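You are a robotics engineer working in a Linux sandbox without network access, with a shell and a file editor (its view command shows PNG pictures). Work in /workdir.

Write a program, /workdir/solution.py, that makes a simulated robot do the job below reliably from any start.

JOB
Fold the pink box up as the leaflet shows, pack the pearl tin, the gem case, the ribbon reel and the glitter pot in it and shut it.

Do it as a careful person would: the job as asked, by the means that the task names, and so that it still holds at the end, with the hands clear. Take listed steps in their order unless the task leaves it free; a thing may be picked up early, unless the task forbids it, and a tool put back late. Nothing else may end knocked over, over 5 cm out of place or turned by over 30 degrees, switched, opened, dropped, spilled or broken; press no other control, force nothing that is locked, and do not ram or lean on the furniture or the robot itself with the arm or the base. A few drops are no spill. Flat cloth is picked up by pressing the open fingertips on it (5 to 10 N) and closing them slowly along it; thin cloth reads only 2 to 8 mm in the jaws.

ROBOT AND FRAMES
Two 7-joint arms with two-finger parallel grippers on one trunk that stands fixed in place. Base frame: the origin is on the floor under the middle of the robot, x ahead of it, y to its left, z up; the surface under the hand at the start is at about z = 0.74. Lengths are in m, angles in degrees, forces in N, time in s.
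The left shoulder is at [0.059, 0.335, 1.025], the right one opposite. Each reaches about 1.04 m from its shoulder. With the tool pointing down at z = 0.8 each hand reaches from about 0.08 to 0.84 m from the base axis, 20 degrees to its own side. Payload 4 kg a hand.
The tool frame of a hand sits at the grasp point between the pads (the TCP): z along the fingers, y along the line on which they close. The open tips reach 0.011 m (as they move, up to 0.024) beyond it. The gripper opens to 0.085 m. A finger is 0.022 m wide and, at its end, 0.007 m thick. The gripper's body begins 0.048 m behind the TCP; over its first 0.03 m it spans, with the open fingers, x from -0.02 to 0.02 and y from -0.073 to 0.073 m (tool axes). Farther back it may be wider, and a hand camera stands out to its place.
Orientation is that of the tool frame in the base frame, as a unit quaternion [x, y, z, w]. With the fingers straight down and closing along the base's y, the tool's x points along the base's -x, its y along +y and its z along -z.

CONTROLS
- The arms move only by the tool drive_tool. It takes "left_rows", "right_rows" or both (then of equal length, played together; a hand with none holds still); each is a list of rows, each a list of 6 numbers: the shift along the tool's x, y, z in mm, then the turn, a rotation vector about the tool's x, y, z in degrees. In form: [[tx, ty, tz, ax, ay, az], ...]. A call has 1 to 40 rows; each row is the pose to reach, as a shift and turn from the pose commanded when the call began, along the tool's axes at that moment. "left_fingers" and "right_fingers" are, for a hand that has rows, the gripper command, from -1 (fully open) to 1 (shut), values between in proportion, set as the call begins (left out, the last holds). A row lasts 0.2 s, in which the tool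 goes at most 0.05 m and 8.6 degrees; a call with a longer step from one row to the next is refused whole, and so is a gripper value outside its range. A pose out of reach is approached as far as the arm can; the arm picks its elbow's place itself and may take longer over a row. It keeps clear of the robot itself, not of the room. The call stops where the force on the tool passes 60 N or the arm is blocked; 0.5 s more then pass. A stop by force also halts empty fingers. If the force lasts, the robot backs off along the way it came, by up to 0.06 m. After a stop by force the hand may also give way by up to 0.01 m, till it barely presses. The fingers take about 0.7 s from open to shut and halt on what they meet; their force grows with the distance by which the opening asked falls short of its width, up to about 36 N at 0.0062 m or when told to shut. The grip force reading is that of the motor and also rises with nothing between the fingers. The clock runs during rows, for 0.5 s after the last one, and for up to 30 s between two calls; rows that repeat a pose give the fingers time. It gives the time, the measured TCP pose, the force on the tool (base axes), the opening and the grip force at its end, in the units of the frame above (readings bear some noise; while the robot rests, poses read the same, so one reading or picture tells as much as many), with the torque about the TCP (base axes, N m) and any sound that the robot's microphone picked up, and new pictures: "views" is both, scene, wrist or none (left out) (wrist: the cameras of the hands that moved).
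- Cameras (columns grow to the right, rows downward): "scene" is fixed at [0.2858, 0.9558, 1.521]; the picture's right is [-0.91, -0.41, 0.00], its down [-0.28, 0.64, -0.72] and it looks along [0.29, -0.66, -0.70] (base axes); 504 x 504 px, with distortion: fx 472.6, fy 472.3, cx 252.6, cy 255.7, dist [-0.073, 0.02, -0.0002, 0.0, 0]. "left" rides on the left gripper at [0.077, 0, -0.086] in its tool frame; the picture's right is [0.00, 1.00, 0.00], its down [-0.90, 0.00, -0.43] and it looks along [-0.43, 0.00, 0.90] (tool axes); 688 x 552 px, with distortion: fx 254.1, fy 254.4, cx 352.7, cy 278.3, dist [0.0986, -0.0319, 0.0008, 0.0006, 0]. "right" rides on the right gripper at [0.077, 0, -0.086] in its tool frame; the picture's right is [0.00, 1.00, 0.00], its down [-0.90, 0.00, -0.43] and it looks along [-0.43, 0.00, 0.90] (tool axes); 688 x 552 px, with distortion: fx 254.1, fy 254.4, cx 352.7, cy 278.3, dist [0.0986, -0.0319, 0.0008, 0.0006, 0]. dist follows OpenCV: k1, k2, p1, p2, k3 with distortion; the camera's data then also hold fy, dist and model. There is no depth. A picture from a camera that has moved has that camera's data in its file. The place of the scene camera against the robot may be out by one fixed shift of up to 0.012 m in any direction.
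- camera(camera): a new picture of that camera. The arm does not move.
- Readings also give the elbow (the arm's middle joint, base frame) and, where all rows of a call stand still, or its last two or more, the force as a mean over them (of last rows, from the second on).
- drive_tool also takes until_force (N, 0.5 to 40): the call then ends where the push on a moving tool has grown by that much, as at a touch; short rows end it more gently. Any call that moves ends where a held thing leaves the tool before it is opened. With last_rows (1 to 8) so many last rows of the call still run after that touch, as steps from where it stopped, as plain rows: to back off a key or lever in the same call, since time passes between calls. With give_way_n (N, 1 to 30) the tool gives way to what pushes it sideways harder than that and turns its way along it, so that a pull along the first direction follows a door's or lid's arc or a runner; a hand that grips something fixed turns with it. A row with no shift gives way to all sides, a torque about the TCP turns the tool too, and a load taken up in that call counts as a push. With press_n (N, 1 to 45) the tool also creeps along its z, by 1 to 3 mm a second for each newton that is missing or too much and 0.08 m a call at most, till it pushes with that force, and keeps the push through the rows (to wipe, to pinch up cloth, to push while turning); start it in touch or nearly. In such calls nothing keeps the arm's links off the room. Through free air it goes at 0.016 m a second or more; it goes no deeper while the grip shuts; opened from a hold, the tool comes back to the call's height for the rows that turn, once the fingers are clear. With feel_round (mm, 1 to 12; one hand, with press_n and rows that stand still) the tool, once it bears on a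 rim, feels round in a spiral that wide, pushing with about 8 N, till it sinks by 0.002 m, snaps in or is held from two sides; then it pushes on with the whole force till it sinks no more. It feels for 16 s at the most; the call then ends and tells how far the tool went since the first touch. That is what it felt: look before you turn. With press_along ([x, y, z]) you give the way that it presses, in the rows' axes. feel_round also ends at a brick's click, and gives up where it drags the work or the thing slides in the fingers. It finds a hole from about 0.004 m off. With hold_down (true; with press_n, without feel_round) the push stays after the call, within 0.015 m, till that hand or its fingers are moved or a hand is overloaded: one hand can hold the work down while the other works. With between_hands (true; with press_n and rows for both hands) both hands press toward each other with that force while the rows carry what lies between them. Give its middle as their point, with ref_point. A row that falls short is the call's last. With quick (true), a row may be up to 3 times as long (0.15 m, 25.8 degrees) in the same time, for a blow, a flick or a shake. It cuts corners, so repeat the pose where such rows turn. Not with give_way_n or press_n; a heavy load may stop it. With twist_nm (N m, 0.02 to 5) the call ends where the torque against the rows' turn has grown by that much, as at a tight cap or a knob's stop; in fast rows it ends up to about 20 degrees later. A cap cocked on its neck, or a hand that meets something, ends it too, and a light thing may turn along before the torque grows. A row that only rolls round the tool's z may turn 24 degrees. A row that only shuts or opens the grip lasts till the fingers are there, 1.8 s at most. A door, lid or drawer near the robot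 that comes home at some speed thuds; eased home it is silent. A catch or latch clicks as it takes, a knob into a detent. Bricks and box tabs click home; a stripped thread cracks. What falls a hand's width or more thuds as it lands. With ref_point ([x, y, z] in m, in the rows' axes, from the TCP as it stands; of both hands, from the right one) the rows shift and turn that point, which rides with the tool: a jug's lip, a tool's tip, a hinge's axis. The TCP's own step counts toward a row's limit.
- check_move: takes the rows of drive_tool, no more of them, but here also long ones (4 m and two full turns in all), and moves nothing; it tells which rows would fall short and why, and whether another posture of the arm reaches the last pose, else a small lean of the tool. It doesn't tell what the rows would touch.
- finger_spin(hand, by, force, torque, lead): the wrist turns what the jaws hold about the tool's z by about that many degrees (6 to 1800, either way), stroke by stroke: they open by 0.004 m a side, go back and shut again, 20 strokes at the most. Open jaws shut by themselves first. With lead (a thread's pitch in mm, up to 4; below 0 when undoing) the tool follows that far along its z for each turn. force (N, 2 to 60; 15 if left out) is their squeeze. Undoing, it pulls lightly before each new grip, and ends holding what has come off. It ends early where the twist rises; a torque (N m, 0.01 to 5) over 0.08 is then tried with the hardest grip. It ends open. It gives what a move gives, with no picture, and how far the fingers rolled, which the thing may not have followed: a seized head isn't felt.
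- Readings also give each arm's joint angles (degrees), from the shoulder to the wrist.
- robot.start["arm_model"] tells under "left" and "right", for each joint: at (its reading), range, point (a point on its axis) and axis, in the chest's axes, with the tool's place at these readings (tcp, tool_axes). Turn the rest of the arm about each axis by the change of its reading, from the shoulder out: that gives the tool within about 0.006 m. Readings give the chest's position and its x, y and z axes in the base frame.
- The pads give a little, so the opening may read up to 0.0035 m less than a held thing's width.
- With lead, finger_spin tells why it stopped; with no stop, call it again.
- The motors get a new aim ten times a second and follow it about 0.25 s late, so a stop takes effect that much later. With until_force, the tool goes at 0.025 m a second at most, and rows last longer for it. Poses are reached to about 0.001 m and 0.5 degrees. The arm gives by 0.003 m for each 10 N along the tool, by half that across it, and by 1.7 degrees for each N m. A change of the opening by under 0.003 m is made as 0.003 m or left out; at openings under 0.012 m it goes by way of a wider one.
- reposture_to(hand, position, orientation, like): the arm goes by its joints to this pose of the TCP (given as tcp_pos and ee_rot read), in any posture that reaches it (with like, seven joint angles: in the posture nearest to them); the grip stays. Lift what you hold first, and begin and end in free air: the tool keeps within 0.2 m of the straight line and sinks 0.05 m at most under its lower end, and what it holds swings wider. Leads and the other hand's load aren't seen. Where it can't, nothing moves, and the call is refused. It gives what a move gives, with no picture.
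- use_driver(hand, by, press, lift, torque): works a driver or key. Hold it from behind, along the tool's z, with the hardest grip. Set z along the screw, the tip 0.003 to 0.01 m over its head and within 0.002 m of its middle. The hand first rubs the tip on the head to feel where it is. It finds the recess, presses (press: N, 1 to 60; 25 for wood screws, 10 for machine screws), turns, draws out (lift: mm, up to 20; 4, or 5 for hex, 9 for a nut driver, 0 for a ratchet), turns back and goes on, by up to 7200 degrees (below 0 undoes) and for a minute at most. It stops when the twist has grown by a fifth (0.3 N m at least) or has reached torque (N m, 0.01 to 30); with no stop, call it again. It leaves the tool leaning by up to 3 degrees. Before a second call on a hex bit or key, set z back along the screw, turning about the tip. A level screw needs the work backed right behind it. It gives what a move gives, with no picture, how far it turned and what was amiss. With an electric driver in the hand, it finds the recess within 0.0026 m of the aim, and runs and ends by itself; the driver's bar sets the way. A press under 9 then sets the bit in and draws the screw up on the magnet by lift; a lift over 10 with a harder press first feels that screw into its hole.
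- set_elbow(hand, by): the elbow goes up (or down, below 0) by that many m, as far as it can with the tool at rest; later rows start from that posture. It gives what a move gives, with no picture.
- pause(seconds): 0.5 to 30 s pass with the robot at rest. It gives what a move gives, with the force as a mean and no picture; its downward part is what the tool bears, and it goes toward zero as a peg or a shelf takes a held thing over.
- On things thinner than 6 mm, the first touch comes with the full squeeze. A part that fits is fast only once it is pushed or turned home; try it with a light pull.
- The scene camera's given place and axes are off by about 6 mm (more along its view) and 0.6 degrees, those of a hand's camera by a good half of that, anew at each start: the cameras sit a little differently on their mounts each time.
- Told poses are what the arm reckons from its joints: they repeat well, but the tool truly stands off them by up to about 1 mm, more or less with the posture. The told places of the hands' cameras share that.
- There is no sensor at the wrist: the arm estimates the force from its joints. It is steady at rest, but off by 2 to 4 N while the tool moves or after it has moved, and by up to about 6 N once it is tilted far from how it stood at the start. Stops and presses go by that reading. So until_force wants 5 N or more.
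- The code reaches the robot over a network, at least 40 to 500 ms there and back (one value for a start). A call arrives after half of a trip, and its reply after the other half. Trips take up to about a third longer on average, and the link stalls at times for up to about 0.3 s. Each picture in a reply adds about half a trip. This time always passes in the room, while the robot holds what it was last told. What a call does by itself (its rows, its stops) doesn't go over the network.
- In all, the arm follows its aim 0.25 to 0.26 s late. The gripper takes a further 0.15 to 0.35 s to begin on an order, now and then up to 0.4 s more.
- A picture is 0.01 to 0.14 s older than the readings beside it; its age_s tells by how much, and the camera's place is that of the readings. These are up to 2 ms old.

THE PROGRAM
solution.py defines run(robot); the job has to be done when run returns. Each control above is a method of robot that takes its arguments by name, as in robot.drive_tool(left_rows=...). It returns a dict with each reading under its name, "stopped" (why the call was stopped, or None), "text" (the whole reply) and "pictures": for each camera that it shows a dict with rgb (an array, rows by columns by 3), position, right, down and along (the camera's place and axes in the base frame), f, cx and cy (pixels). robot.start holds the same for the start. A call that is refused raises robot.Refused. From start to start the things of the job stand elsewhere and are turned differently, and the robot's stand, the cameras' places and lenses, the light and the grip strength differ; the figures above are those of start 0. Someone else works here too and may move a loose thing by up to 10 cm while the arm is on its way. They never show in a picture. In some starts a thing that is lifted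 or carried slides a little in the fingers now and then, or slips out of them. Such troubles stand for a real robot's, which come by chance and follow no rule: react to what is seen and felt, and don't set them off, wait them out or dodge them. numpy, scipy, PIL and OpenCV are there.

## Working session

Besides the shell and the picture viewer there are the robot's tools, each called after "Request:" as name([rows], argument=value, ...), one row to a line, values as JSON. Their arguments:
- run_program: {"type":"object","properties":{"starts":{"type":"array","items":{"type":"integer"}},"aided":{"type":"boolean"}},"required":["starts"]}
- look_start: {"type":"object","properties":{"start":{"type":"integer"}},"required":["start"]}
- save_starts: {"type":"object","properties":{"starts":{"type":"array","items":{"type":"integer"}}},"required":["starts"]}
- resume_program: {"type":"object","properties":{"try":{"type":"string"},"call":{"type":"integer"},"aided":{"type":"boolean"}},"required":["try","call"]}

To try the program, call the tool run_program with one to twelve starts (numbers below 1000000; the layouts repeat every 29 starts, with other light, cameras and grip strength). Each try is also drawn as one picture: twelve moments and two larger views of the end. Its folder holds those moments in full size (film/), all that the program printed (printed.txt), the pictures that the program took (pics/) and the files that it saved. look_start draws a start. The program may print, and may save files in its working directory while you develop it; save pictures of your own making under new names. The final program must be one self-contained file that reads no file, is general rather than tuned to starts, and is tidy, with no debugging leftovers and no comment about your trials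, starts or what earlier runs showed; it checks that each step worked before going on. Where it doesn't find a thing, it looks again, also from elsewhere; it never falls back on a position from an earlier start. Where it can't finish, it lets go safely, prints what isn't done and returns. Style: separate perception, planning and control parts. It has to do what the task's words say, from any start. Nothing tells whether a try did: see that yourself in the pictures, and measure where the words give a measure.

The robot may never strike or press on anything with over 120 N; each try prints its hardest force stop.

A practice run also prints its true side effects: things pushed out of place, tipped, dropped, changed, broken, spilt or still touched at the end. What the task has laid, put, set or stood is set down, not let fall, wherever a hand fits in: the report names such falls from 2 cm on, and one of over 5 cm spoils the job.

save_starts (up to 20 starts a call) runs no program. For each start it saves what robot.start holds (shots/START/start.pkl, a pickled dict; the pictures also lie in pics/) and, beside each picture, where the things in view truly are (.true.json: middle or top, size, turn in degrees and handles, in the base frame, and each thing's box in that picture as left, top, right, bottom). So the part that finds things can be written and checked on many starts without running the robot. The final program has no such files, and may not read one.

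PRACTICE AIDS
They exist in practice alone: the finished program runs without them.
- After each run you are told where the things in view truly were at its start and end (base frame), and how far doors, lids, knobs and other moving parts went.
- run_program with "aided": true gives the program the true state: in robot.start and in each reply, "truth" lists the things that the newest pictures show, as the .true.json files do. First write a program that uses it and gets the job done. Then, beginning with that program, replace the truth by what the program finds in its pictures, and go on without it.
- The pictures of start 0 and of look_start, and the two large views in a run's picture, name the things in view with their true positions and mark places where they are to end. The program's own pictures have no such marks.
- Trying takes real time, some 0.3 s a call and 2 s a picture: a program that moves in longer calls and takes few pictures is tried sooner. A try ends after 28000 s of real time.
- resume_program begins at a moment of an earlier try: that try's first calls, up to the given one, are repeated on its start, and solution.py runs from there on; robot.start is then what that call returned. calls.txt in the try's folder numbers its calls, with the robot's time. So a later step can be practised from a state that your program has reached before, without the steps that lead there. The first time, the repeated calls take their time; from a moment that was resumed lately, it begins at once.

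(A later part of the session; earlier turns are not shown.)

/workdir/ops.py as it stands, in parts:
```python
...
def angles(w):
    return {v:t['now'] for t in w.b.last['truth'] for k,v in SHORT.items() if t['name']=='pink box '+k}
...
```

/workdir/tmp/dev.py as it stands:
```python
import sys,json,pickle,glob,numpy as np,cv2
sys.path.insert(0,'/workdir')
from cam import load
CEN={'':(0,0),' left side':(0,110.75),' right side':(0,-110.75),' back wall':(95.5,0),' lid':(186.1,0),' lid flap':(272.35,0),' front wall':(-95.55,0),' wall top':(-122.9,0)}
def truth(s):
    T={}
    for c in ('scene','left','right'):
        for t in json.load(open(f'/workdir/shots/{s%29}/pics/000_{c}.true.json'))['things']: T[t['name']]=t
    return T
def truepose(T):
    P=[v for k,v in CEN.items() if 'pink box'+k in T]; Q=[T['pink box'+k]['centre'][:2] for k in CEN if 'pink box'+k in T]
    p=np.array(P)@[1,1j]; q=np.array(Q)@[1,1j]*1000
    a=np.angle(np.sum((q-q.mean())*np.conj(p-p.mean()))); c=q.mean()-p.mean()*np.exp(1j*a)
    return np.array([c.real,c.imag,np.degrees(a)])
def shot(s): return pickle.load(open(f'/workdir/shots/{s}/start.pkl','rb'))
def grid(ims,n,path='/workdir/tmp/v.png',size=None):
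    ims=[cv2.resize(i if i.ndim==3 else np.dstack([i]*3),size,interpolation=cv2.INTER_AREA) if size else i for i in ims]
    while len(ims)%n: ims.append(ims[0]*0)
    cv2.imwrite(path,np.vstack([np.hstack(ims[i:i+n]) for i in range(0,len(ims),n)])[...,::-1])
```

View /workdir/tmp/v.png

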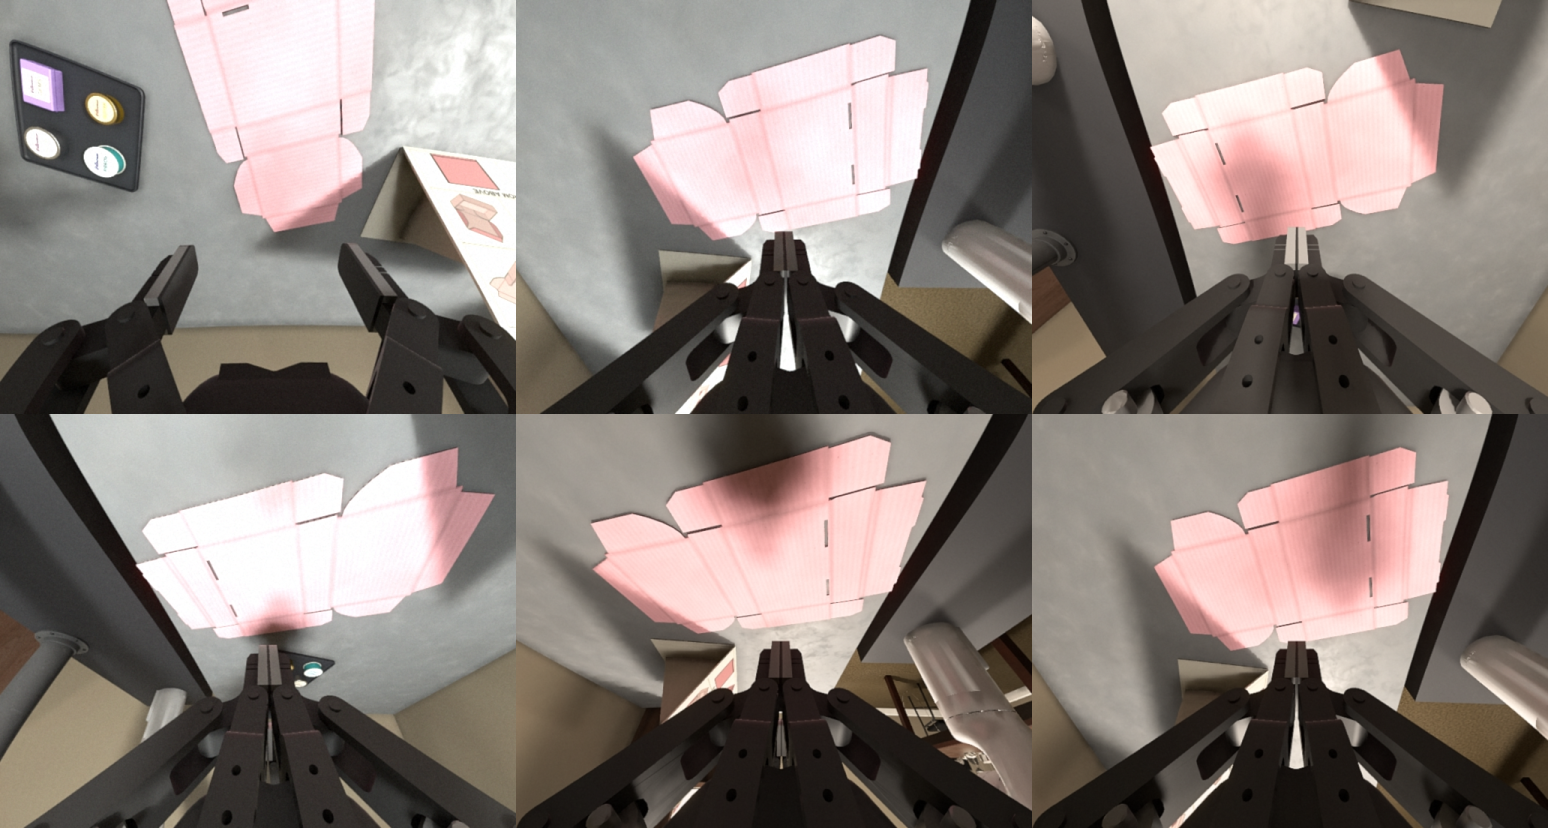

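```bash
cd /workdir; python - <<'E'
import sys; sys.path.insert(0,'tmp')
from dev import *
S=set()
for s in range(29):
    P=shot(s)['pictures']
    if s%4==0: print(s,[(c,p['rgb'].shape[:2],p['f'],np.round(p['dist'],3).tolist()) for c,p in P.items()])
    S|={(c,p['rgb'].shape,p['model'],round(p['f'],-1)) for c,p in P.items()}
print(S)
grid([shot(s)['pictures']['left']['rgb'] for s in range(29)],6,size=(258,207))
E
```

```text
0 [('scene', (504, 504), 472.6, [-0.073, 0.02, -0.0, 0.0, 0.0]), ('right', (552, 688), 254.1, [0.099, -0.032, 0.001, 0.001, 0.0]), ('left', (552, 688), 254.1, [0.099, -0.032, 0.001, 0.001, 0.0])]
4 [('scene', (504, 504), 488.8, [-0.073, 0.02, -0.0, 0.0, 0.0]), ('right', (552, 688), 254.1, [0.099, -0.032, 0.001, 0.001, 0.0]), ('left', (552, 688), 254.1, [0.099, -0.032, 0.001, 0.001, 0.0])]
8 [('scene', (504, 504), 458.5, [-0.073, 0.02, -0.0, 0.0, 0.0]), ('right', (552, 688), 254.1, [0.099, -0.032, 0.001, 0.001, 0.0]), ('left', (552, 688), 254.1, [0.099, -0.032, 0.001, 0.001, 0.0])]
12 [('scene', (504, 504), 500.4, [-0.073, 0.02, -0.0, 0.0, 0.0]), ('right', (552, 688), 254.1, [0.099, -0.032, 0.001, 0.001, 0.0]), ('left', (552, 688), 254.1, [0.099, -0.032, 0.001, 0.001, 0.0])]
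16 [('scene', (504, 504), 423.1, [-0.073, 0.02, -0.0, 0.0, 0.0]), ('right', (552, 688), 254.1, [0.099, -0.032, 0.001, 0.001, 0.0]), ('left', (552, 688), 254.1, [0.099, -0.032, 0.001, 0.001, 0.0])]
20 [('scene', (504, 504), 483.2, [-0.073, 0.02, -0.0, 0.0, 0.0]), ('right', (552, 688), 254.1, [0.099, -0.032, 0.001, 0.001, 0.0]), ('left', (552, 688), 254.1, [0.099, -0.032, 0.001, 0.001, 0.0])]
24 [('scene', (504, 504), 622.1, [-0.073, 0.02, -0.0, 0.0, 0.0]), ('right', (552, 688), 254.1, [0.099, -0.032, 0.001, 0.001, 0.0]), ('left', (552, 688), 254.1, [0.099, -0.032, 0.001, 0.001, 0.0])]
28 [('scene', (504, 504), 622.1, [-0.073, 0.02, -0.0, 0.0, 0.0]), ('right', (552, 688), 254.1, [0.099, -0.032, 0.001, 0.001, 0.0]), ('left', (552, 688), 254.1, [0.099, -0.032, 0.001, 0.001, 0.0])]
{('scene', (504, 504, 3), 'radial', 440.0), ('scene', (504, 504, 3), 'radial', 460.0), ('scene', (504, 504, 3), 'radial', 620.0), ('left', (552, 688, 3), 'radial', 250.0), ('scene', (504, 504, 3), 'radial', 420.0), ('scene', (504, 504, 3), 'radial', 410.0), ('scene', (504, 504, 3), 'radial', 500.0), ('scene', (504, 504, 3), 'radial', 490.0), ('scene', (504, 504, 3), 'radial', 480.0), ('scene', (504, 504, 3), 'radial', 390.0), ('scene', (504, 504, 3), 'radial', 470.0), ('scene', (504, 504, 3), 'radial', 380.0), ('scene', (504, 504, 3), 'radial', 370.0), ('scene', (504, 504, 3), 'radial', 540.0), ('right', (552, 688, 3), 'radial', 250.0)}
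```

View /workdir/tmp/v.png

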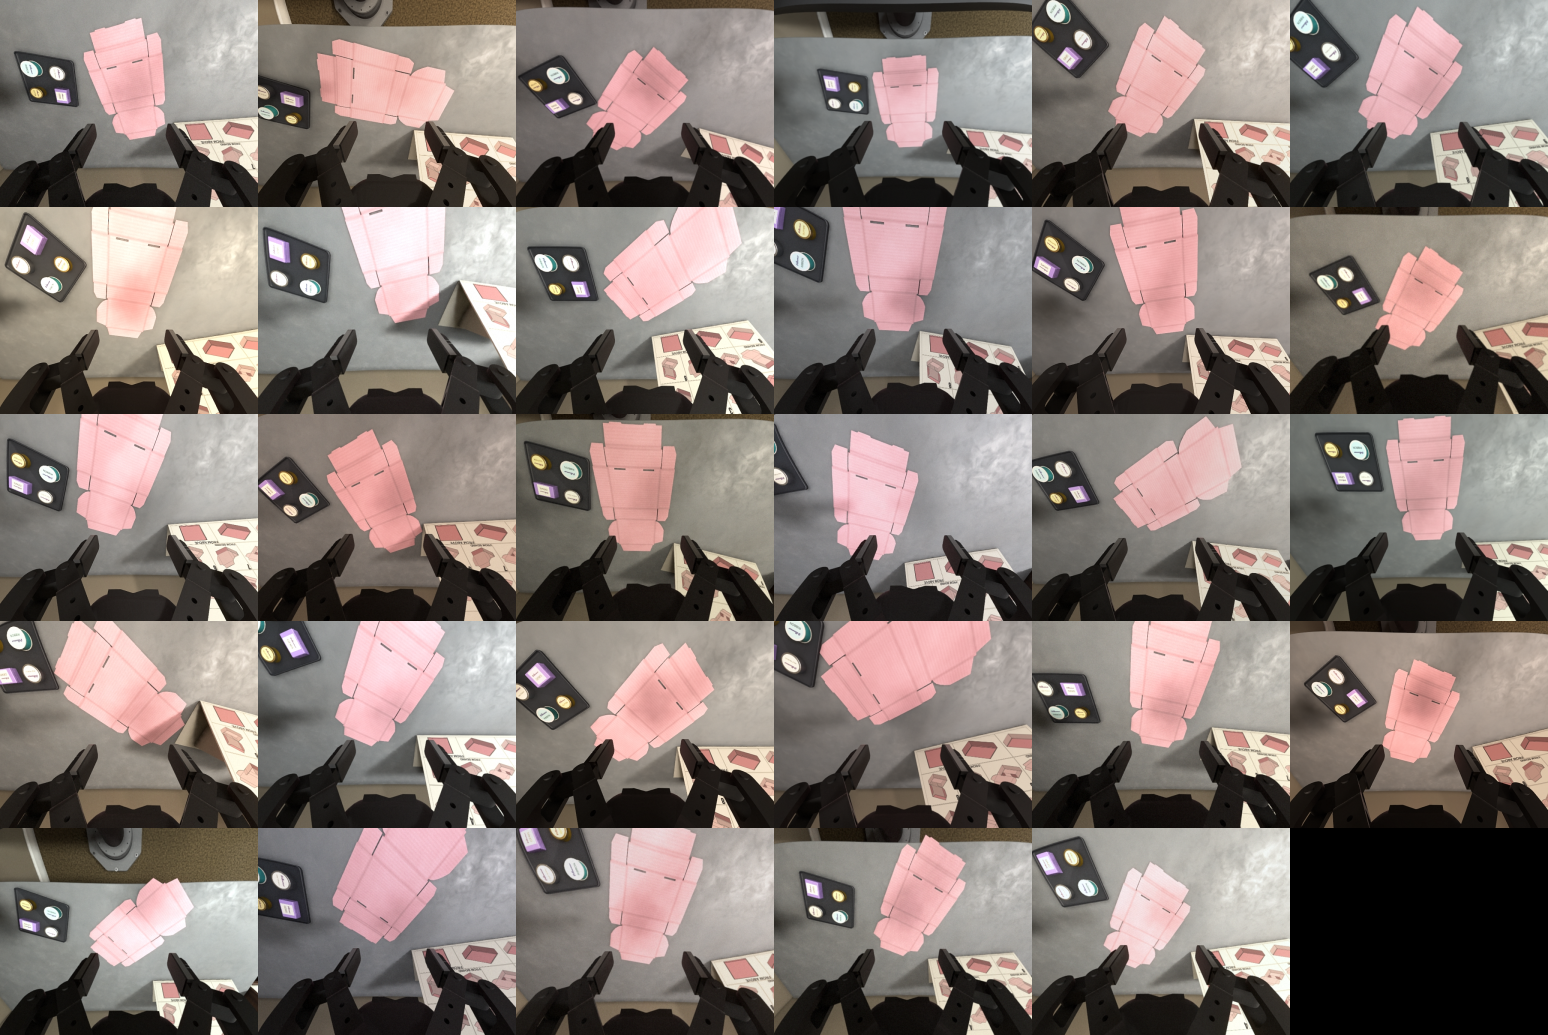

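```bash
mkdir -p /workdir/src; cd /workdir/src; cat > a_geo.py <<'E'
"""Fold a pink mailer box from its flat blank, pack four craft supplies into it and shut it.

Lengths are in mm, angles in degrees. The world frame is the robot's base frame with z counted
from the table top. A "place" is (x, y, heading) on the table. The box frame has its origin under
the middle of the box's base, X toward the lid and Y to the left. A hand's "pose" is the point
between its fingertips with the tool's axes.
"""
import re
from collections import namedtuple

import cv2
import numpy as np
from scipy import sparse
from scipy.optimize import least_squares
from scipy.sparse.csgraph import dijkstra
from scipy.spatial.transform import Rotation

# ==================================================================================== geometry

TABLE = np.array([0.0, 0.0, 740.0])
X, Y, Z = np.eye(3)
HANDS = ("left", "right")
OTHER = {"left": "right", "right": "left"}
SIGN = {"left": 1, "right": -1}
WORLD = np.zeros(3)


class Trouble(Exception):
    """A step did not go as planned."""


def sind(angle):
    return np.sin(np.radians(angle))


def cosd(angle):
    return np.cos(np.radians(angle))


def wrap(angle):
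    return (angle + 180) % 360 - 180


def vec(*values):
    return np.array(values, float)


def unit(v):
    return v / np.maximum(np.linalg.norm(v, axis=-1, keepdims=True), 1e-9)


def dot(a, b):
    return np.sum(a * b, axis=-1)


def bearing(v):
    return np.degrees(np.arctan2(v[..., 1], v[..., 0]))


def toward(azimuth):
    return vec(cosd(azimuth), sind(azimuth), 0)


def turn(axis, angle):
    return cv2.Rodrigues(np.radians(angle) * np.asarray(axis, float))[0]


def angle_between(a, b):
    return np.degrees(np.arccos(np.clip((np.sum(a * b) - 1) / 2, -1, 1)))


def ramp(value, low, high):
    """-1 at `low`, +1 at `high`, linear in between."""
    return np.clip(2 * (value - low) / (high - low) - 1, -1, 1)


def tool(camera, lean=0, lean_to=0):
    """Tool axes: fingers down, camera toward one azimuth, the body leaning toward another."""
    upright = np.column_stack([toward(camera), toward(camera - 90), -Z])
    return turn(toward(lean_to + 90), lean) @ upright


def to_world(place, points):
    """Points (n, 3) of a placed thing in the world; places (m, 3) give (m, n, 3)."""
    place, points = np.asarray(place, float), np.asarray(points, float)
    x, y, heading = np.moveaxis(place if place.ndim == 1 else place[:, None], -1, 0)
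    c, s = cosd(heading), sind(heading)
    px, py, pz = np.moveaxis(points, -1, 0)
    return np.stack(np.broadcast_arrays(x + c * px - s * py, y + s * px + c * py, pz), -1)


def to_local(place, points):
    return (np.asarray(points, float) - [place[0], place[1], 0]) @ turn(Z, place[2])


def outline_points(outline, spacing):
    """Points along a polygon, with its inward normal there."""
    outline = np.asarray(outline, float)
    sense = np.sign(cv2.contourArea(outline.astype(np.float32), oriented=True))
    points, inward = [], []
    for a, b in zip(outline, np.roll(outline, -1, 0)):
        count = round(np.linalg.norm(b - a) / spacing)
        points += [a + (b - a) * (i + 0.5) / count for i in range(count)]
        inward += [sense * unit(vec(a[1] - b[1], b[0] - a[0]))] * count
    return np.array(points), np.array(inward)


def inside(outline, points):
    """Which points (..., 2) lie within a polygon."""
    x, y = points[..., 0], points[..., 1]
    odd = np.zeros(x.shape, bool)
    for (x0, y0), (x1, y1) in zip(outline, np.roll(outline, -1, 0)):
        if y0 != y1:
            odd ^= ((y0 > y) != (y1 > y)) & (x < x0 + (y - y0) * (x1 - x0) / (y1 - y0))
    return odd


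def at_height(points, z):
    points = np.asarray(points, float)
    return np.concatenate([points, np.full(points.shape[:-1] + (1,), float(z))], -1)


def lattice(*axes):
    return np.stack(np.meshgrid(*axes, indexing="ij"), -1).reshape(-1, len(axes)).astype(float)


# ------------------------------------------------------------------------------ the things

CARD = 3.0
Panel = namedtuple("Panel", "parent hinge axis outline")


def blank_panels():
    """The panels of the flat blank in the box frame; a positive angle folds a panel up."""
    def across(half):
        return np.array(half + [(x, -y) for x, y in half[::-1]], float)

    panels = {
        "base": Panel(None, None, None, across([(-71.5, 86.5), (71.5, 86.5)])),
        "front wall": Panel("base", -71.5 * X, Y, across([(-119.6, 87.3), (-71.5, 87.3)])),
        "wall top": Panel("front wall", -119.6 * X, Y, across([(-126.2, 84), (-119.6, 84)])),
        "inner wall": Panel("wall top", -126.2 * X, Y, across(
            [(-171.5, 29.5), (-174.3, 31.5), (-174.3, 63.5), (-171.5, 65.5), (-171.5, 81), (-126.2, 84)])),
        "back wall": Panel("base", 71.5 * X, -Y, across([(71.5, 87.3), (119.5, 87.3)])),
        "lid": Panel("back wall", 119.5 * X, -Y, across([(119.5, 83), (252.7, 83)])),
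        "flap": Panel("lid", 252.7 * X, -Y, across([(252.7, 77), (292, 65)])),
    }
    side = [(-68.2, 86.5), (68.2, 86.5), (68.2, 135), (-68.2, 135)]
    front_ear = [(-68.2, 89.3), (-68.2, 133.3), (-106.5, 133.3), (-126.5, 123.5), (-126.5, 89.3)]
    back_ear = [(68.2, 89.3), (122.3, 89.3), (122.3, 123.5), (104, 133.3), (68.2, 133.3)]
    wing = [(126, 82), (245.5, 82), (231, 122), (170, 122), (150, 112), (139, 104), (132, 97), (127.5, 89)]
    for name, s in SIGN.items():
        flip = vec(1, s)
        panels[f"{name} side"] = Panel("base", s * 86.5 * Y, s * X, flip * side)
        panels[f"{name} front ear"] = Panel(f"{name} side", -68.2 * X, Y, flip * front_ear)
        panels[f"{name} back ear"] = Panel(f"{name} side", 68.2 * X, -Y, flip * back_ear)
        panels[f"{name} wing"] = Panel("lid", s * 82 * Y, s * X, flip * wing)
    return panels


PANELS = blank_panels()
FRONT = ("front wall", "wall top", "inner wall")


def panel_frames(angles):
    """For each panel, the rotation and shift that take its flat mid-plane to its folded place."""
    frames = {"base": (np.eye(3), Z * CARD / 2)}
    for name, panel in PANELS.items():
        if panel.parent:
            axes, shift = frames[panel.parent]
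            fold = turn(panel.axis, angles.get(name, 0))
            frames[name] = (axes @ fold, axes @ (panel.hinge - fold @ panel.hinge) + shift)
    return frames


def on_panel(angles, name, flat_point):
    """Where a point of the flat blank is when folded, with its panel's axes."""
    axes, shift = panel_frames(angles)[name]
    return axes @ vec(*flat_point) + shift, axes


def box_points(angles, spacing):
    """Points along the edges of all panels."""
    return np.vstack([at_height(np.vstack([PANELS[name].outline, outline_points(PANELS[name].outline, spacing)[0]]), 0)
                      @ axes.T + shift for name, (axes, shift) in panel_frames(angles).items()])


Supply = namedtuple("Supply", "length width slot")
SUPPLY_HEIGHT = 20.0
SUPPLIES = {
    "pearl tin": Supply(50, 50, (29, 32)),
    "gem case": Supply(56, 40, (27, -37)),
    "ribbon reel": Supply(50, 50, (-29, 32)),
    "glitter pot": Supply(42, 42, (-31, -37)),
}
TRAY_HALF, TRAY_RIM, TRAY_FLOOR = 90.0, 10.0, 4.0

# The leaflet's easel: origin at the sheet's lower right corner, x to the back, y along the sheet.
EASEL_WIDTH, EASEL_DEPTH = 460.0, 195.0
EASEL_SLOPE = vec(145, 0, 280)


def fingertip_reach(opening):
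    """How far the fingertips stand out beyond the TCP."""
    return np.sqrt(57.15 ** 2 - (opening / 2 - 5.7) ** 2) - 32.9
E
cat > b_view.py <<'E'


# ================================================================================== perception

class View:
    """An undistorted picture with its camera's place in the world."""

    def __init__(self, camera, picture, opening=None, mount=None):
        self.camera = camera
        self.lens = np.array([[picture["f"], 0, picture["cx"]],
                              [0, picture.get("fy", picture["f"]), picture["cy"]], [0, 0, 1]])
        self.told = (np.array([picture[key] for key in ("right", "down", "along")], float),
                     1000 * np.asarray(picture["position"], float) - TABLE)
        self.remount(np.zeros(6) if mount is None else mount)
        raw = np.asarray(picture["rgb"])[..., :3]
        rows, columns = raw.shape[:2]
        u, v = cv2.initUndistortRectifyMap(self.lens, np.asarray(picture.get("dist", np.zeros(5)), float),
                                           None, self.lens, (columns, rows), cv2.CV_32FC1)
        self.rgb = cv2.remap(raw, u, v, cv2.INTER_CUBIC).astype(np.float32)
        self.open = (u > 2) & (u < columns - 3) & (v > 2) & (v < rows - 3)
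        self.open[[0, -1]] = self.open[:, [0, -1]] = False
        if opening is not None:
            beside_fingers = np.maximum(np.abs(u - picture["cx"]) - 25 - 1.3 * opening, 0)
            self.open &= v - picture["cy"] < 22 + 0.2 * opening + np.minimum(0.6 * beside_fingers, 110)
        self.table = np.median(self.rgb[self.open & (self.rgb[..., 0] < 235) & (self.rgb[..., 1] > 60)], 0)

    def remount(self, mount):
        """Correct the told place by a shift and a turn along the camera's own axes."""
        axes, position = self.told
        self.position = position + mount[:3] @ axes
        self.axes = cv2.Rodrigues(np.radians(mount[3:]))[0].T @ axes

    def project(self, points):
        seen = (points - self.position) @ (self.lens @ self.axes).T
        return seen[..., :2] / np.maximum(seen[..., 2:], 1e-3)

    @staticmethod
    def sample(image, pixels):
        """Interpolated values of an image at pixels (rows, columns, 2); 0 outside it."""
        return cv2.remap(image, np.clip(pixels, -9, 9999).astype(np.float32), None, cv2.INTER_LINEAR)

    def shows(self, points):
        return self.sample(self.open.astype(np.float32), self.project(points)[None])[0] > 0.99

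    def tint(self):
        """Brightness and the red and blue tints of each pixel, all relative to the table."""
        red, green, blue = np.moveaxis((cv2.GaussianBlur(self.rgb, (0, 0), 1) + 8) / (self.table + 8), -1, 0)
        return green, np.log(red / green), np.log(blue / green)

    def evidence(self, kind):
        """A map from -1 (surely not) to 1 (surely) of a kind of surface; 0 where nothing is seen."""
        light, red, blue = self.tint()
        pink = np.minimum(ramp(red, 0.06, 0.2), ramp(self.rgb[..., 0] / self.table[0], 0.55, 0.85))
        if kind == "card":
            value = np.maximum(pink, ramp(self.rgb[..., 0], 242, 254))
        elif kind == "pink":
            value = pink
        elif kind == "paper":
            value = np.minimum(ramp(light, 1.15, 1.5), -pink)
        else:
            value = ramp(light, 0.7, 0.5)
        return (value * self.open).astype(np.float32)


def match(clues, xs, ys, headings):
    """The best of a lattice of places, with its mean evidence.

    A clue is a view, its evidence map, points of the thing and the weight of each point.
    """
    shifts = at_height(lattice(xs, ys), 0)
    score = np.zeros((len(headings), len(shifts)), np.float32)
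    for view, evidence, points, weights in clues:
        camera = view.lens @ view.axes
        rows, columns = evidence.shape
        moved = ((shifts - view.position) @ camera.T).astype(np.float32).T[:, :, None]
        for i, heading in enumerate(headings):
            u, v, depth = moved + (camera @ turn(Z, heading) @ points.T).astype(np.float32)[:, None]
            depth = np.maximum(depth, 1)
            u, v = np.clip(u / depth + 0.5, 0, columns - 1), np.clip(v / depth + 0.5, 0, rows - 1)
            score[i] += evidence.ravel()[v.astype(np.int32) * columns + u.astype(np.int32)] @ weights.astype(np.float32)
    i, j = np.unravel_index(np.argmax(score), score.shape)
    return vec(*shifts[j, :2], headings[i]), score[i, j] / max(sum(np.abs(clue[3]).sum() for clue in clues), 1e-9)


def search(clues, centre, spans, step, turn_step, rounds=3):
    """Coarse-to-fine search for the place that fits the clues best."""
    def around(middle, span, spacing):
        return middle + spacing * np.arange(-np.ceil(span / spacing), np.ceil(span / spacing) + 1)

    steps = vec(step, step, turn_step)
    for _ in range(rounds):
        centre, score = match(clues, *map(around, centre, spans, steps))
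        spans, steps = 1.5 * steps * (np.asarray(spans) > 0), steps / 2.5
    return vec(centre[0], centre[1], wrap(centre[2])), score
E
cd ..; cat > tmp/parts.py <<'E'
import glob,sys
sys.path.insert(0,'/workdir/tmp')
from dev import *
exec(compile(''.join(open(f).read() for f in sorted(glob.glob('/workdir/src/[a-y]_*.py'))),'job','exec'))
np.set_printoptions(precision=1,suppress=True,linewidth=170)
def startviews(s):
    S=shot(s); return [View(c,p,None if c=='scene' else 85) for c,p in S['pictures'].items()]
def ev(m): return ((m+1)*127).astype(np.uint8)
E
python - <<'E'
exec(open('tmp/parts.py').read())
ims=[]
for s in(7,21,23,24,2):
    V={v.camera:v for v in startviews(s)}
    for c in('left','scene'):
        v=V[c]; ims+=[v.rgb.astype(np.uint8),np.dstack([ev(v.evidence(k)) for k in('card','paper','dark')])]
grid(ims,4,size=(344,276))
E
```

```text
(no output)
```

View /workdir/tmp/v.png

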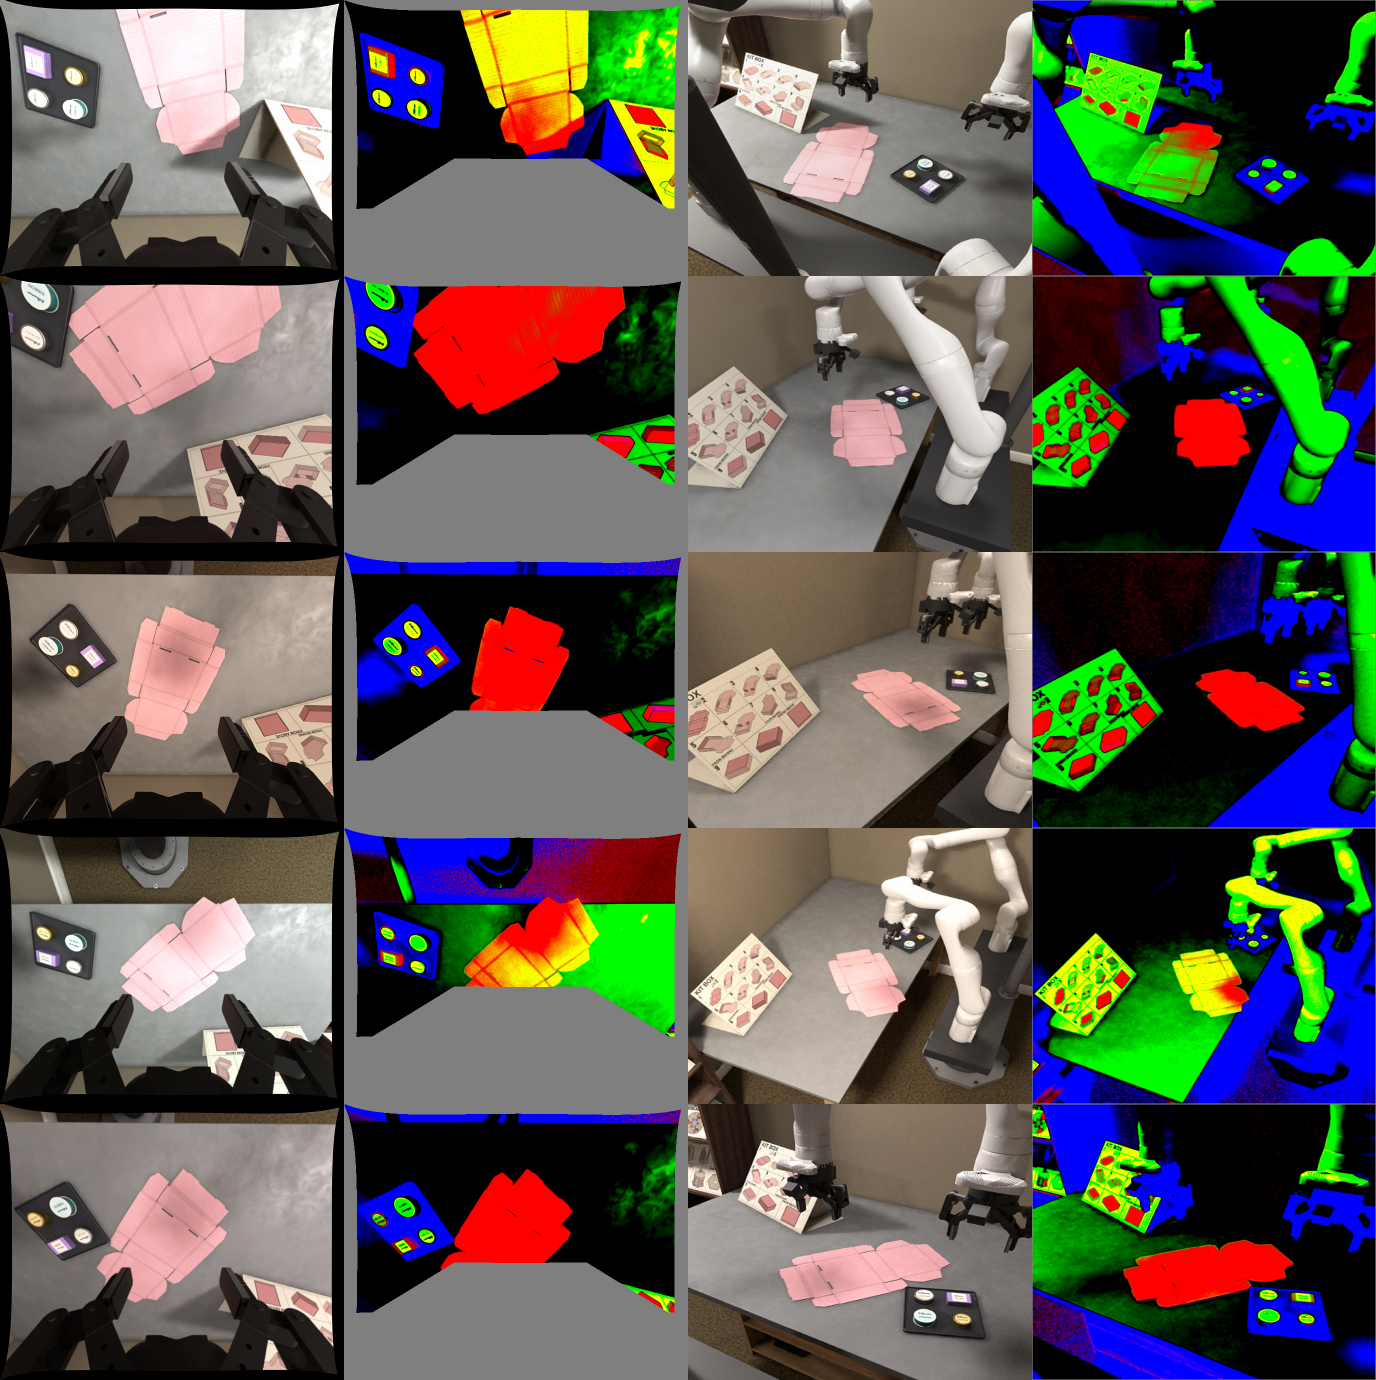

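```bash
cd /workdir; python - <<'E'
import re
s=open('src/b_view.py').read()
s=s.replace('''            beside_fingers = np.maximum(np.abs(u - picture["cx"]) - 25 - 1.3 * opening, 0)
            self.open &= v - picture["cy"] < 22 + 0.2 * opening + np.minimum(0.6 * beside_fingers, 110)
        self.table = np.median(self.rgb[self.open & (self.rgb[..., 0] < 235) & (self.rgb[..., 1] > 60)], 0)
''','''            across, down = np.abs(u - picture["cx"]), v - picture["cy"]
            above_fingers = down < 22 + 0.2 * opening + np.clip(0.6 * (across - 25 - 1.3 * opening), 0, 110)
            self.open &= above_fingers | ((across < opening) & (down < 170))
        self.table = self.table_colour()

    def table_colour(self):
        """The median of the greyest colours seen over the table."""
        points = at_height(lattice(np.arange(330, 800, 12), np.arange(-450, 550, 12)), 0)
        colours = self.sample(self.rgb, self.project(points)[None])[0][self.shows(points)]
        colours = colours[(colours[:, 0] < 240) & (colours[:, 1] > 55)]
        if len(colours) < 20:
            return vec(145, 140, 138)
        redness = colours[:, 0] / colours[:, 1]
        return np.median(colours[redness <= np.median(redness)], 0)
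''')
s=s.replace('''        elif kind == "paper":
            value = np.minimum(ramp(light, 1.15, 1.5), -pink)
''','''        elif kind == "bright side":
            value = ramp(np.log(light) - cv2.GaussianBlur(np.log(light), (0, 0), 7), -0.12, 0.12)
''')
open('src/b_view.py','w').write(s)
E
python - <<'E'
exec(open('tmp/parts.py').read())
def sheet(v,pl,slope=EASEL_SLOPE):
    a,b=np.meshgrid(np.arange(520,-60,-1.5),np.arange(370,-60,-1.5))
    P=a[...,None]*Y+b[...,None]*unit(slope)
    im=v.sample(v.rgb,v.project(to_world(pl,P))).astype(np.uint8)
    for k in range(0,501,50): cv2.line(im,(int((520-k)/1.5),280),(int((520-k)/1.5),290),(0,255,0))
    for k in range(0,351,50): cv2.line(im,(378,int((370-k)/1.5)),(390,int((370-k)/1.5)),(0,255,0))
    cv2.rectangle(im,(int(60/1.5),int((370-np.linalg.norm(slope))/1.5)),(int(520/1.5),int(370/1.5)),(0,0,255))
    return im
W,H=460,315
ins,n=outline_points([(0,0),(W,0),(W,H),(0,H)],30)
up=unit(EASEL_SLOPE); f=lambda p:p[:,:1]*Y+p[:,1:]*up
ims=[]
for s in(7,3,24,10,28,16):
    V=startviews(s); cl=[]
    for v in V:
        cl.append((v,v.evidence('bright side'),f(np.vstack([ins+n*7,ins-n*7])),np.r_[np.ones(len(n)),-np.ones(len(n))]))
    pl,sc=search(cl,vec(650,380,0),(200,200,30),10,3)
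    print(s,pl,sc); ims+=[sheet(v,pl) for v in V if v.camera!='right']
grid(ims,4)
E
```

```text
7 [510.4 382.  -10.1] 0.26622055053710936
3 [627.6 260.   -5.5] 0.24178980509440104
24 [838.4 281.6   3.5] 0.24256184895833333
10 [710.4 385.6  -0.6] 0.31724950154622394
28 [669.6 242.8  11.2] 0.3167988840738932
16 [722.8 330.   -7.7] 0.2928534952799479
```

View /workdir/tmp/v.png

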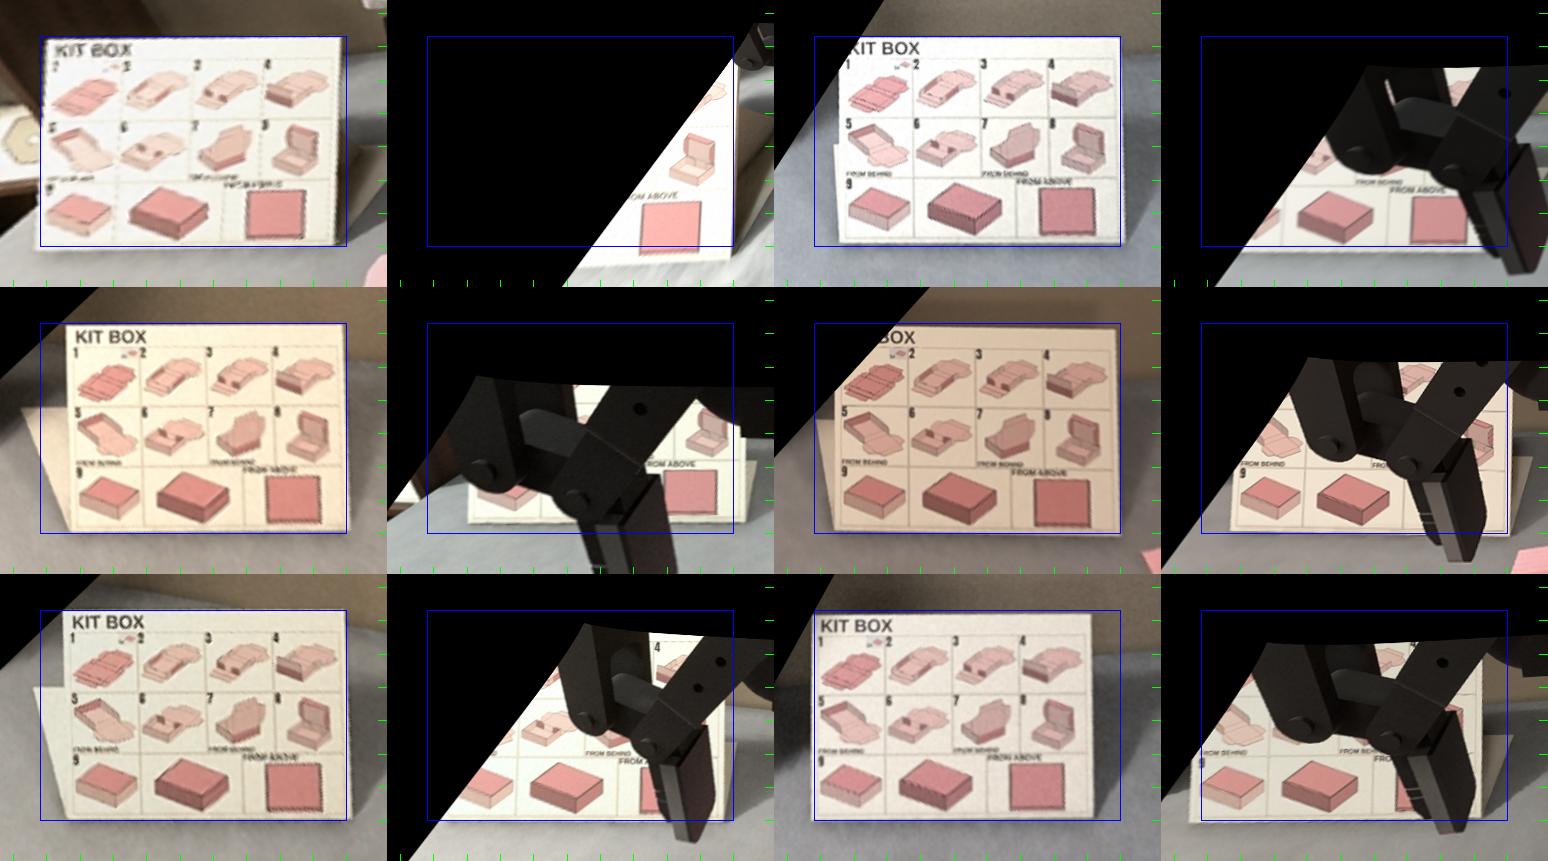

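```bash
cd /workdir; python - <<'E'
exec(open('tmp/parts.py').read())
G={3:(627,260,-5),24:(838,281,3),10:(710,385,0),28:(669,242,11),16:(722,370,-7),7:(505,380,-10)}
EV={s:[(v,v.evidence('bright side'),v.evidence('pink')) for v in startviews(s) if v.camera!='right'] for s in G}
def tot(W,H,a):
    ins,n=outline_points([(0,0),(W,0),(W,H),(0,H)],30); up=vec(cosd(a),0,sind(a)); f=lambda p:p[:,:1]*Y+p[:,1:]*up; T=0
    for s in G:
        cl=[(v,b,f(np.vstack([ins+n*4,ins-n*4])),np.r_[np.ones(len(n)),-np.ones(len(n))]) for v,b,p in EV[s]]
        T+=search(cl,vec(*G[s]),(30,30,4),5,1.5)[1]
    return round(T/len(G),3)
for a in(58,61,64,67): print(a,[[tot(W,H,a) for W in(414,422,430)] for H in(297,305,313)])
E
```

```text
58 [[np.float64(0.304), np.float64(0.324), np.float64(0.362)], [np.float64(0.414), np.float64(0.427), np.float64(0.455)], [np.float64(0.337), np.float64(0.349), np.float64(0.377)]]
61 [[np.float64(0.294), np.float64(0.329), np.float64(0.344)], [np.float64(0.383), np.float64(0.414), np.float64(0.434)], [np.float64(0.399), np.float64(0.432), np.float64(0.441)]]
64 [[np.float64(0.268), np.float64(0.305), np.float64(0.316)], [np.float64(0.271), np.float64(0.306), np.float64(0.317)], [np.float64(0.369), np.float64(0.407), np.float64(0.405)]]
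67 [[np.float64(0.262), np.float64(0.289), np.float64(0.278)], [np.float64(0.27), np.float64(0.295), np.float64(0.278)], [np.float64(0.314), np.float64(0.338), np.float64(0.325)]]
```

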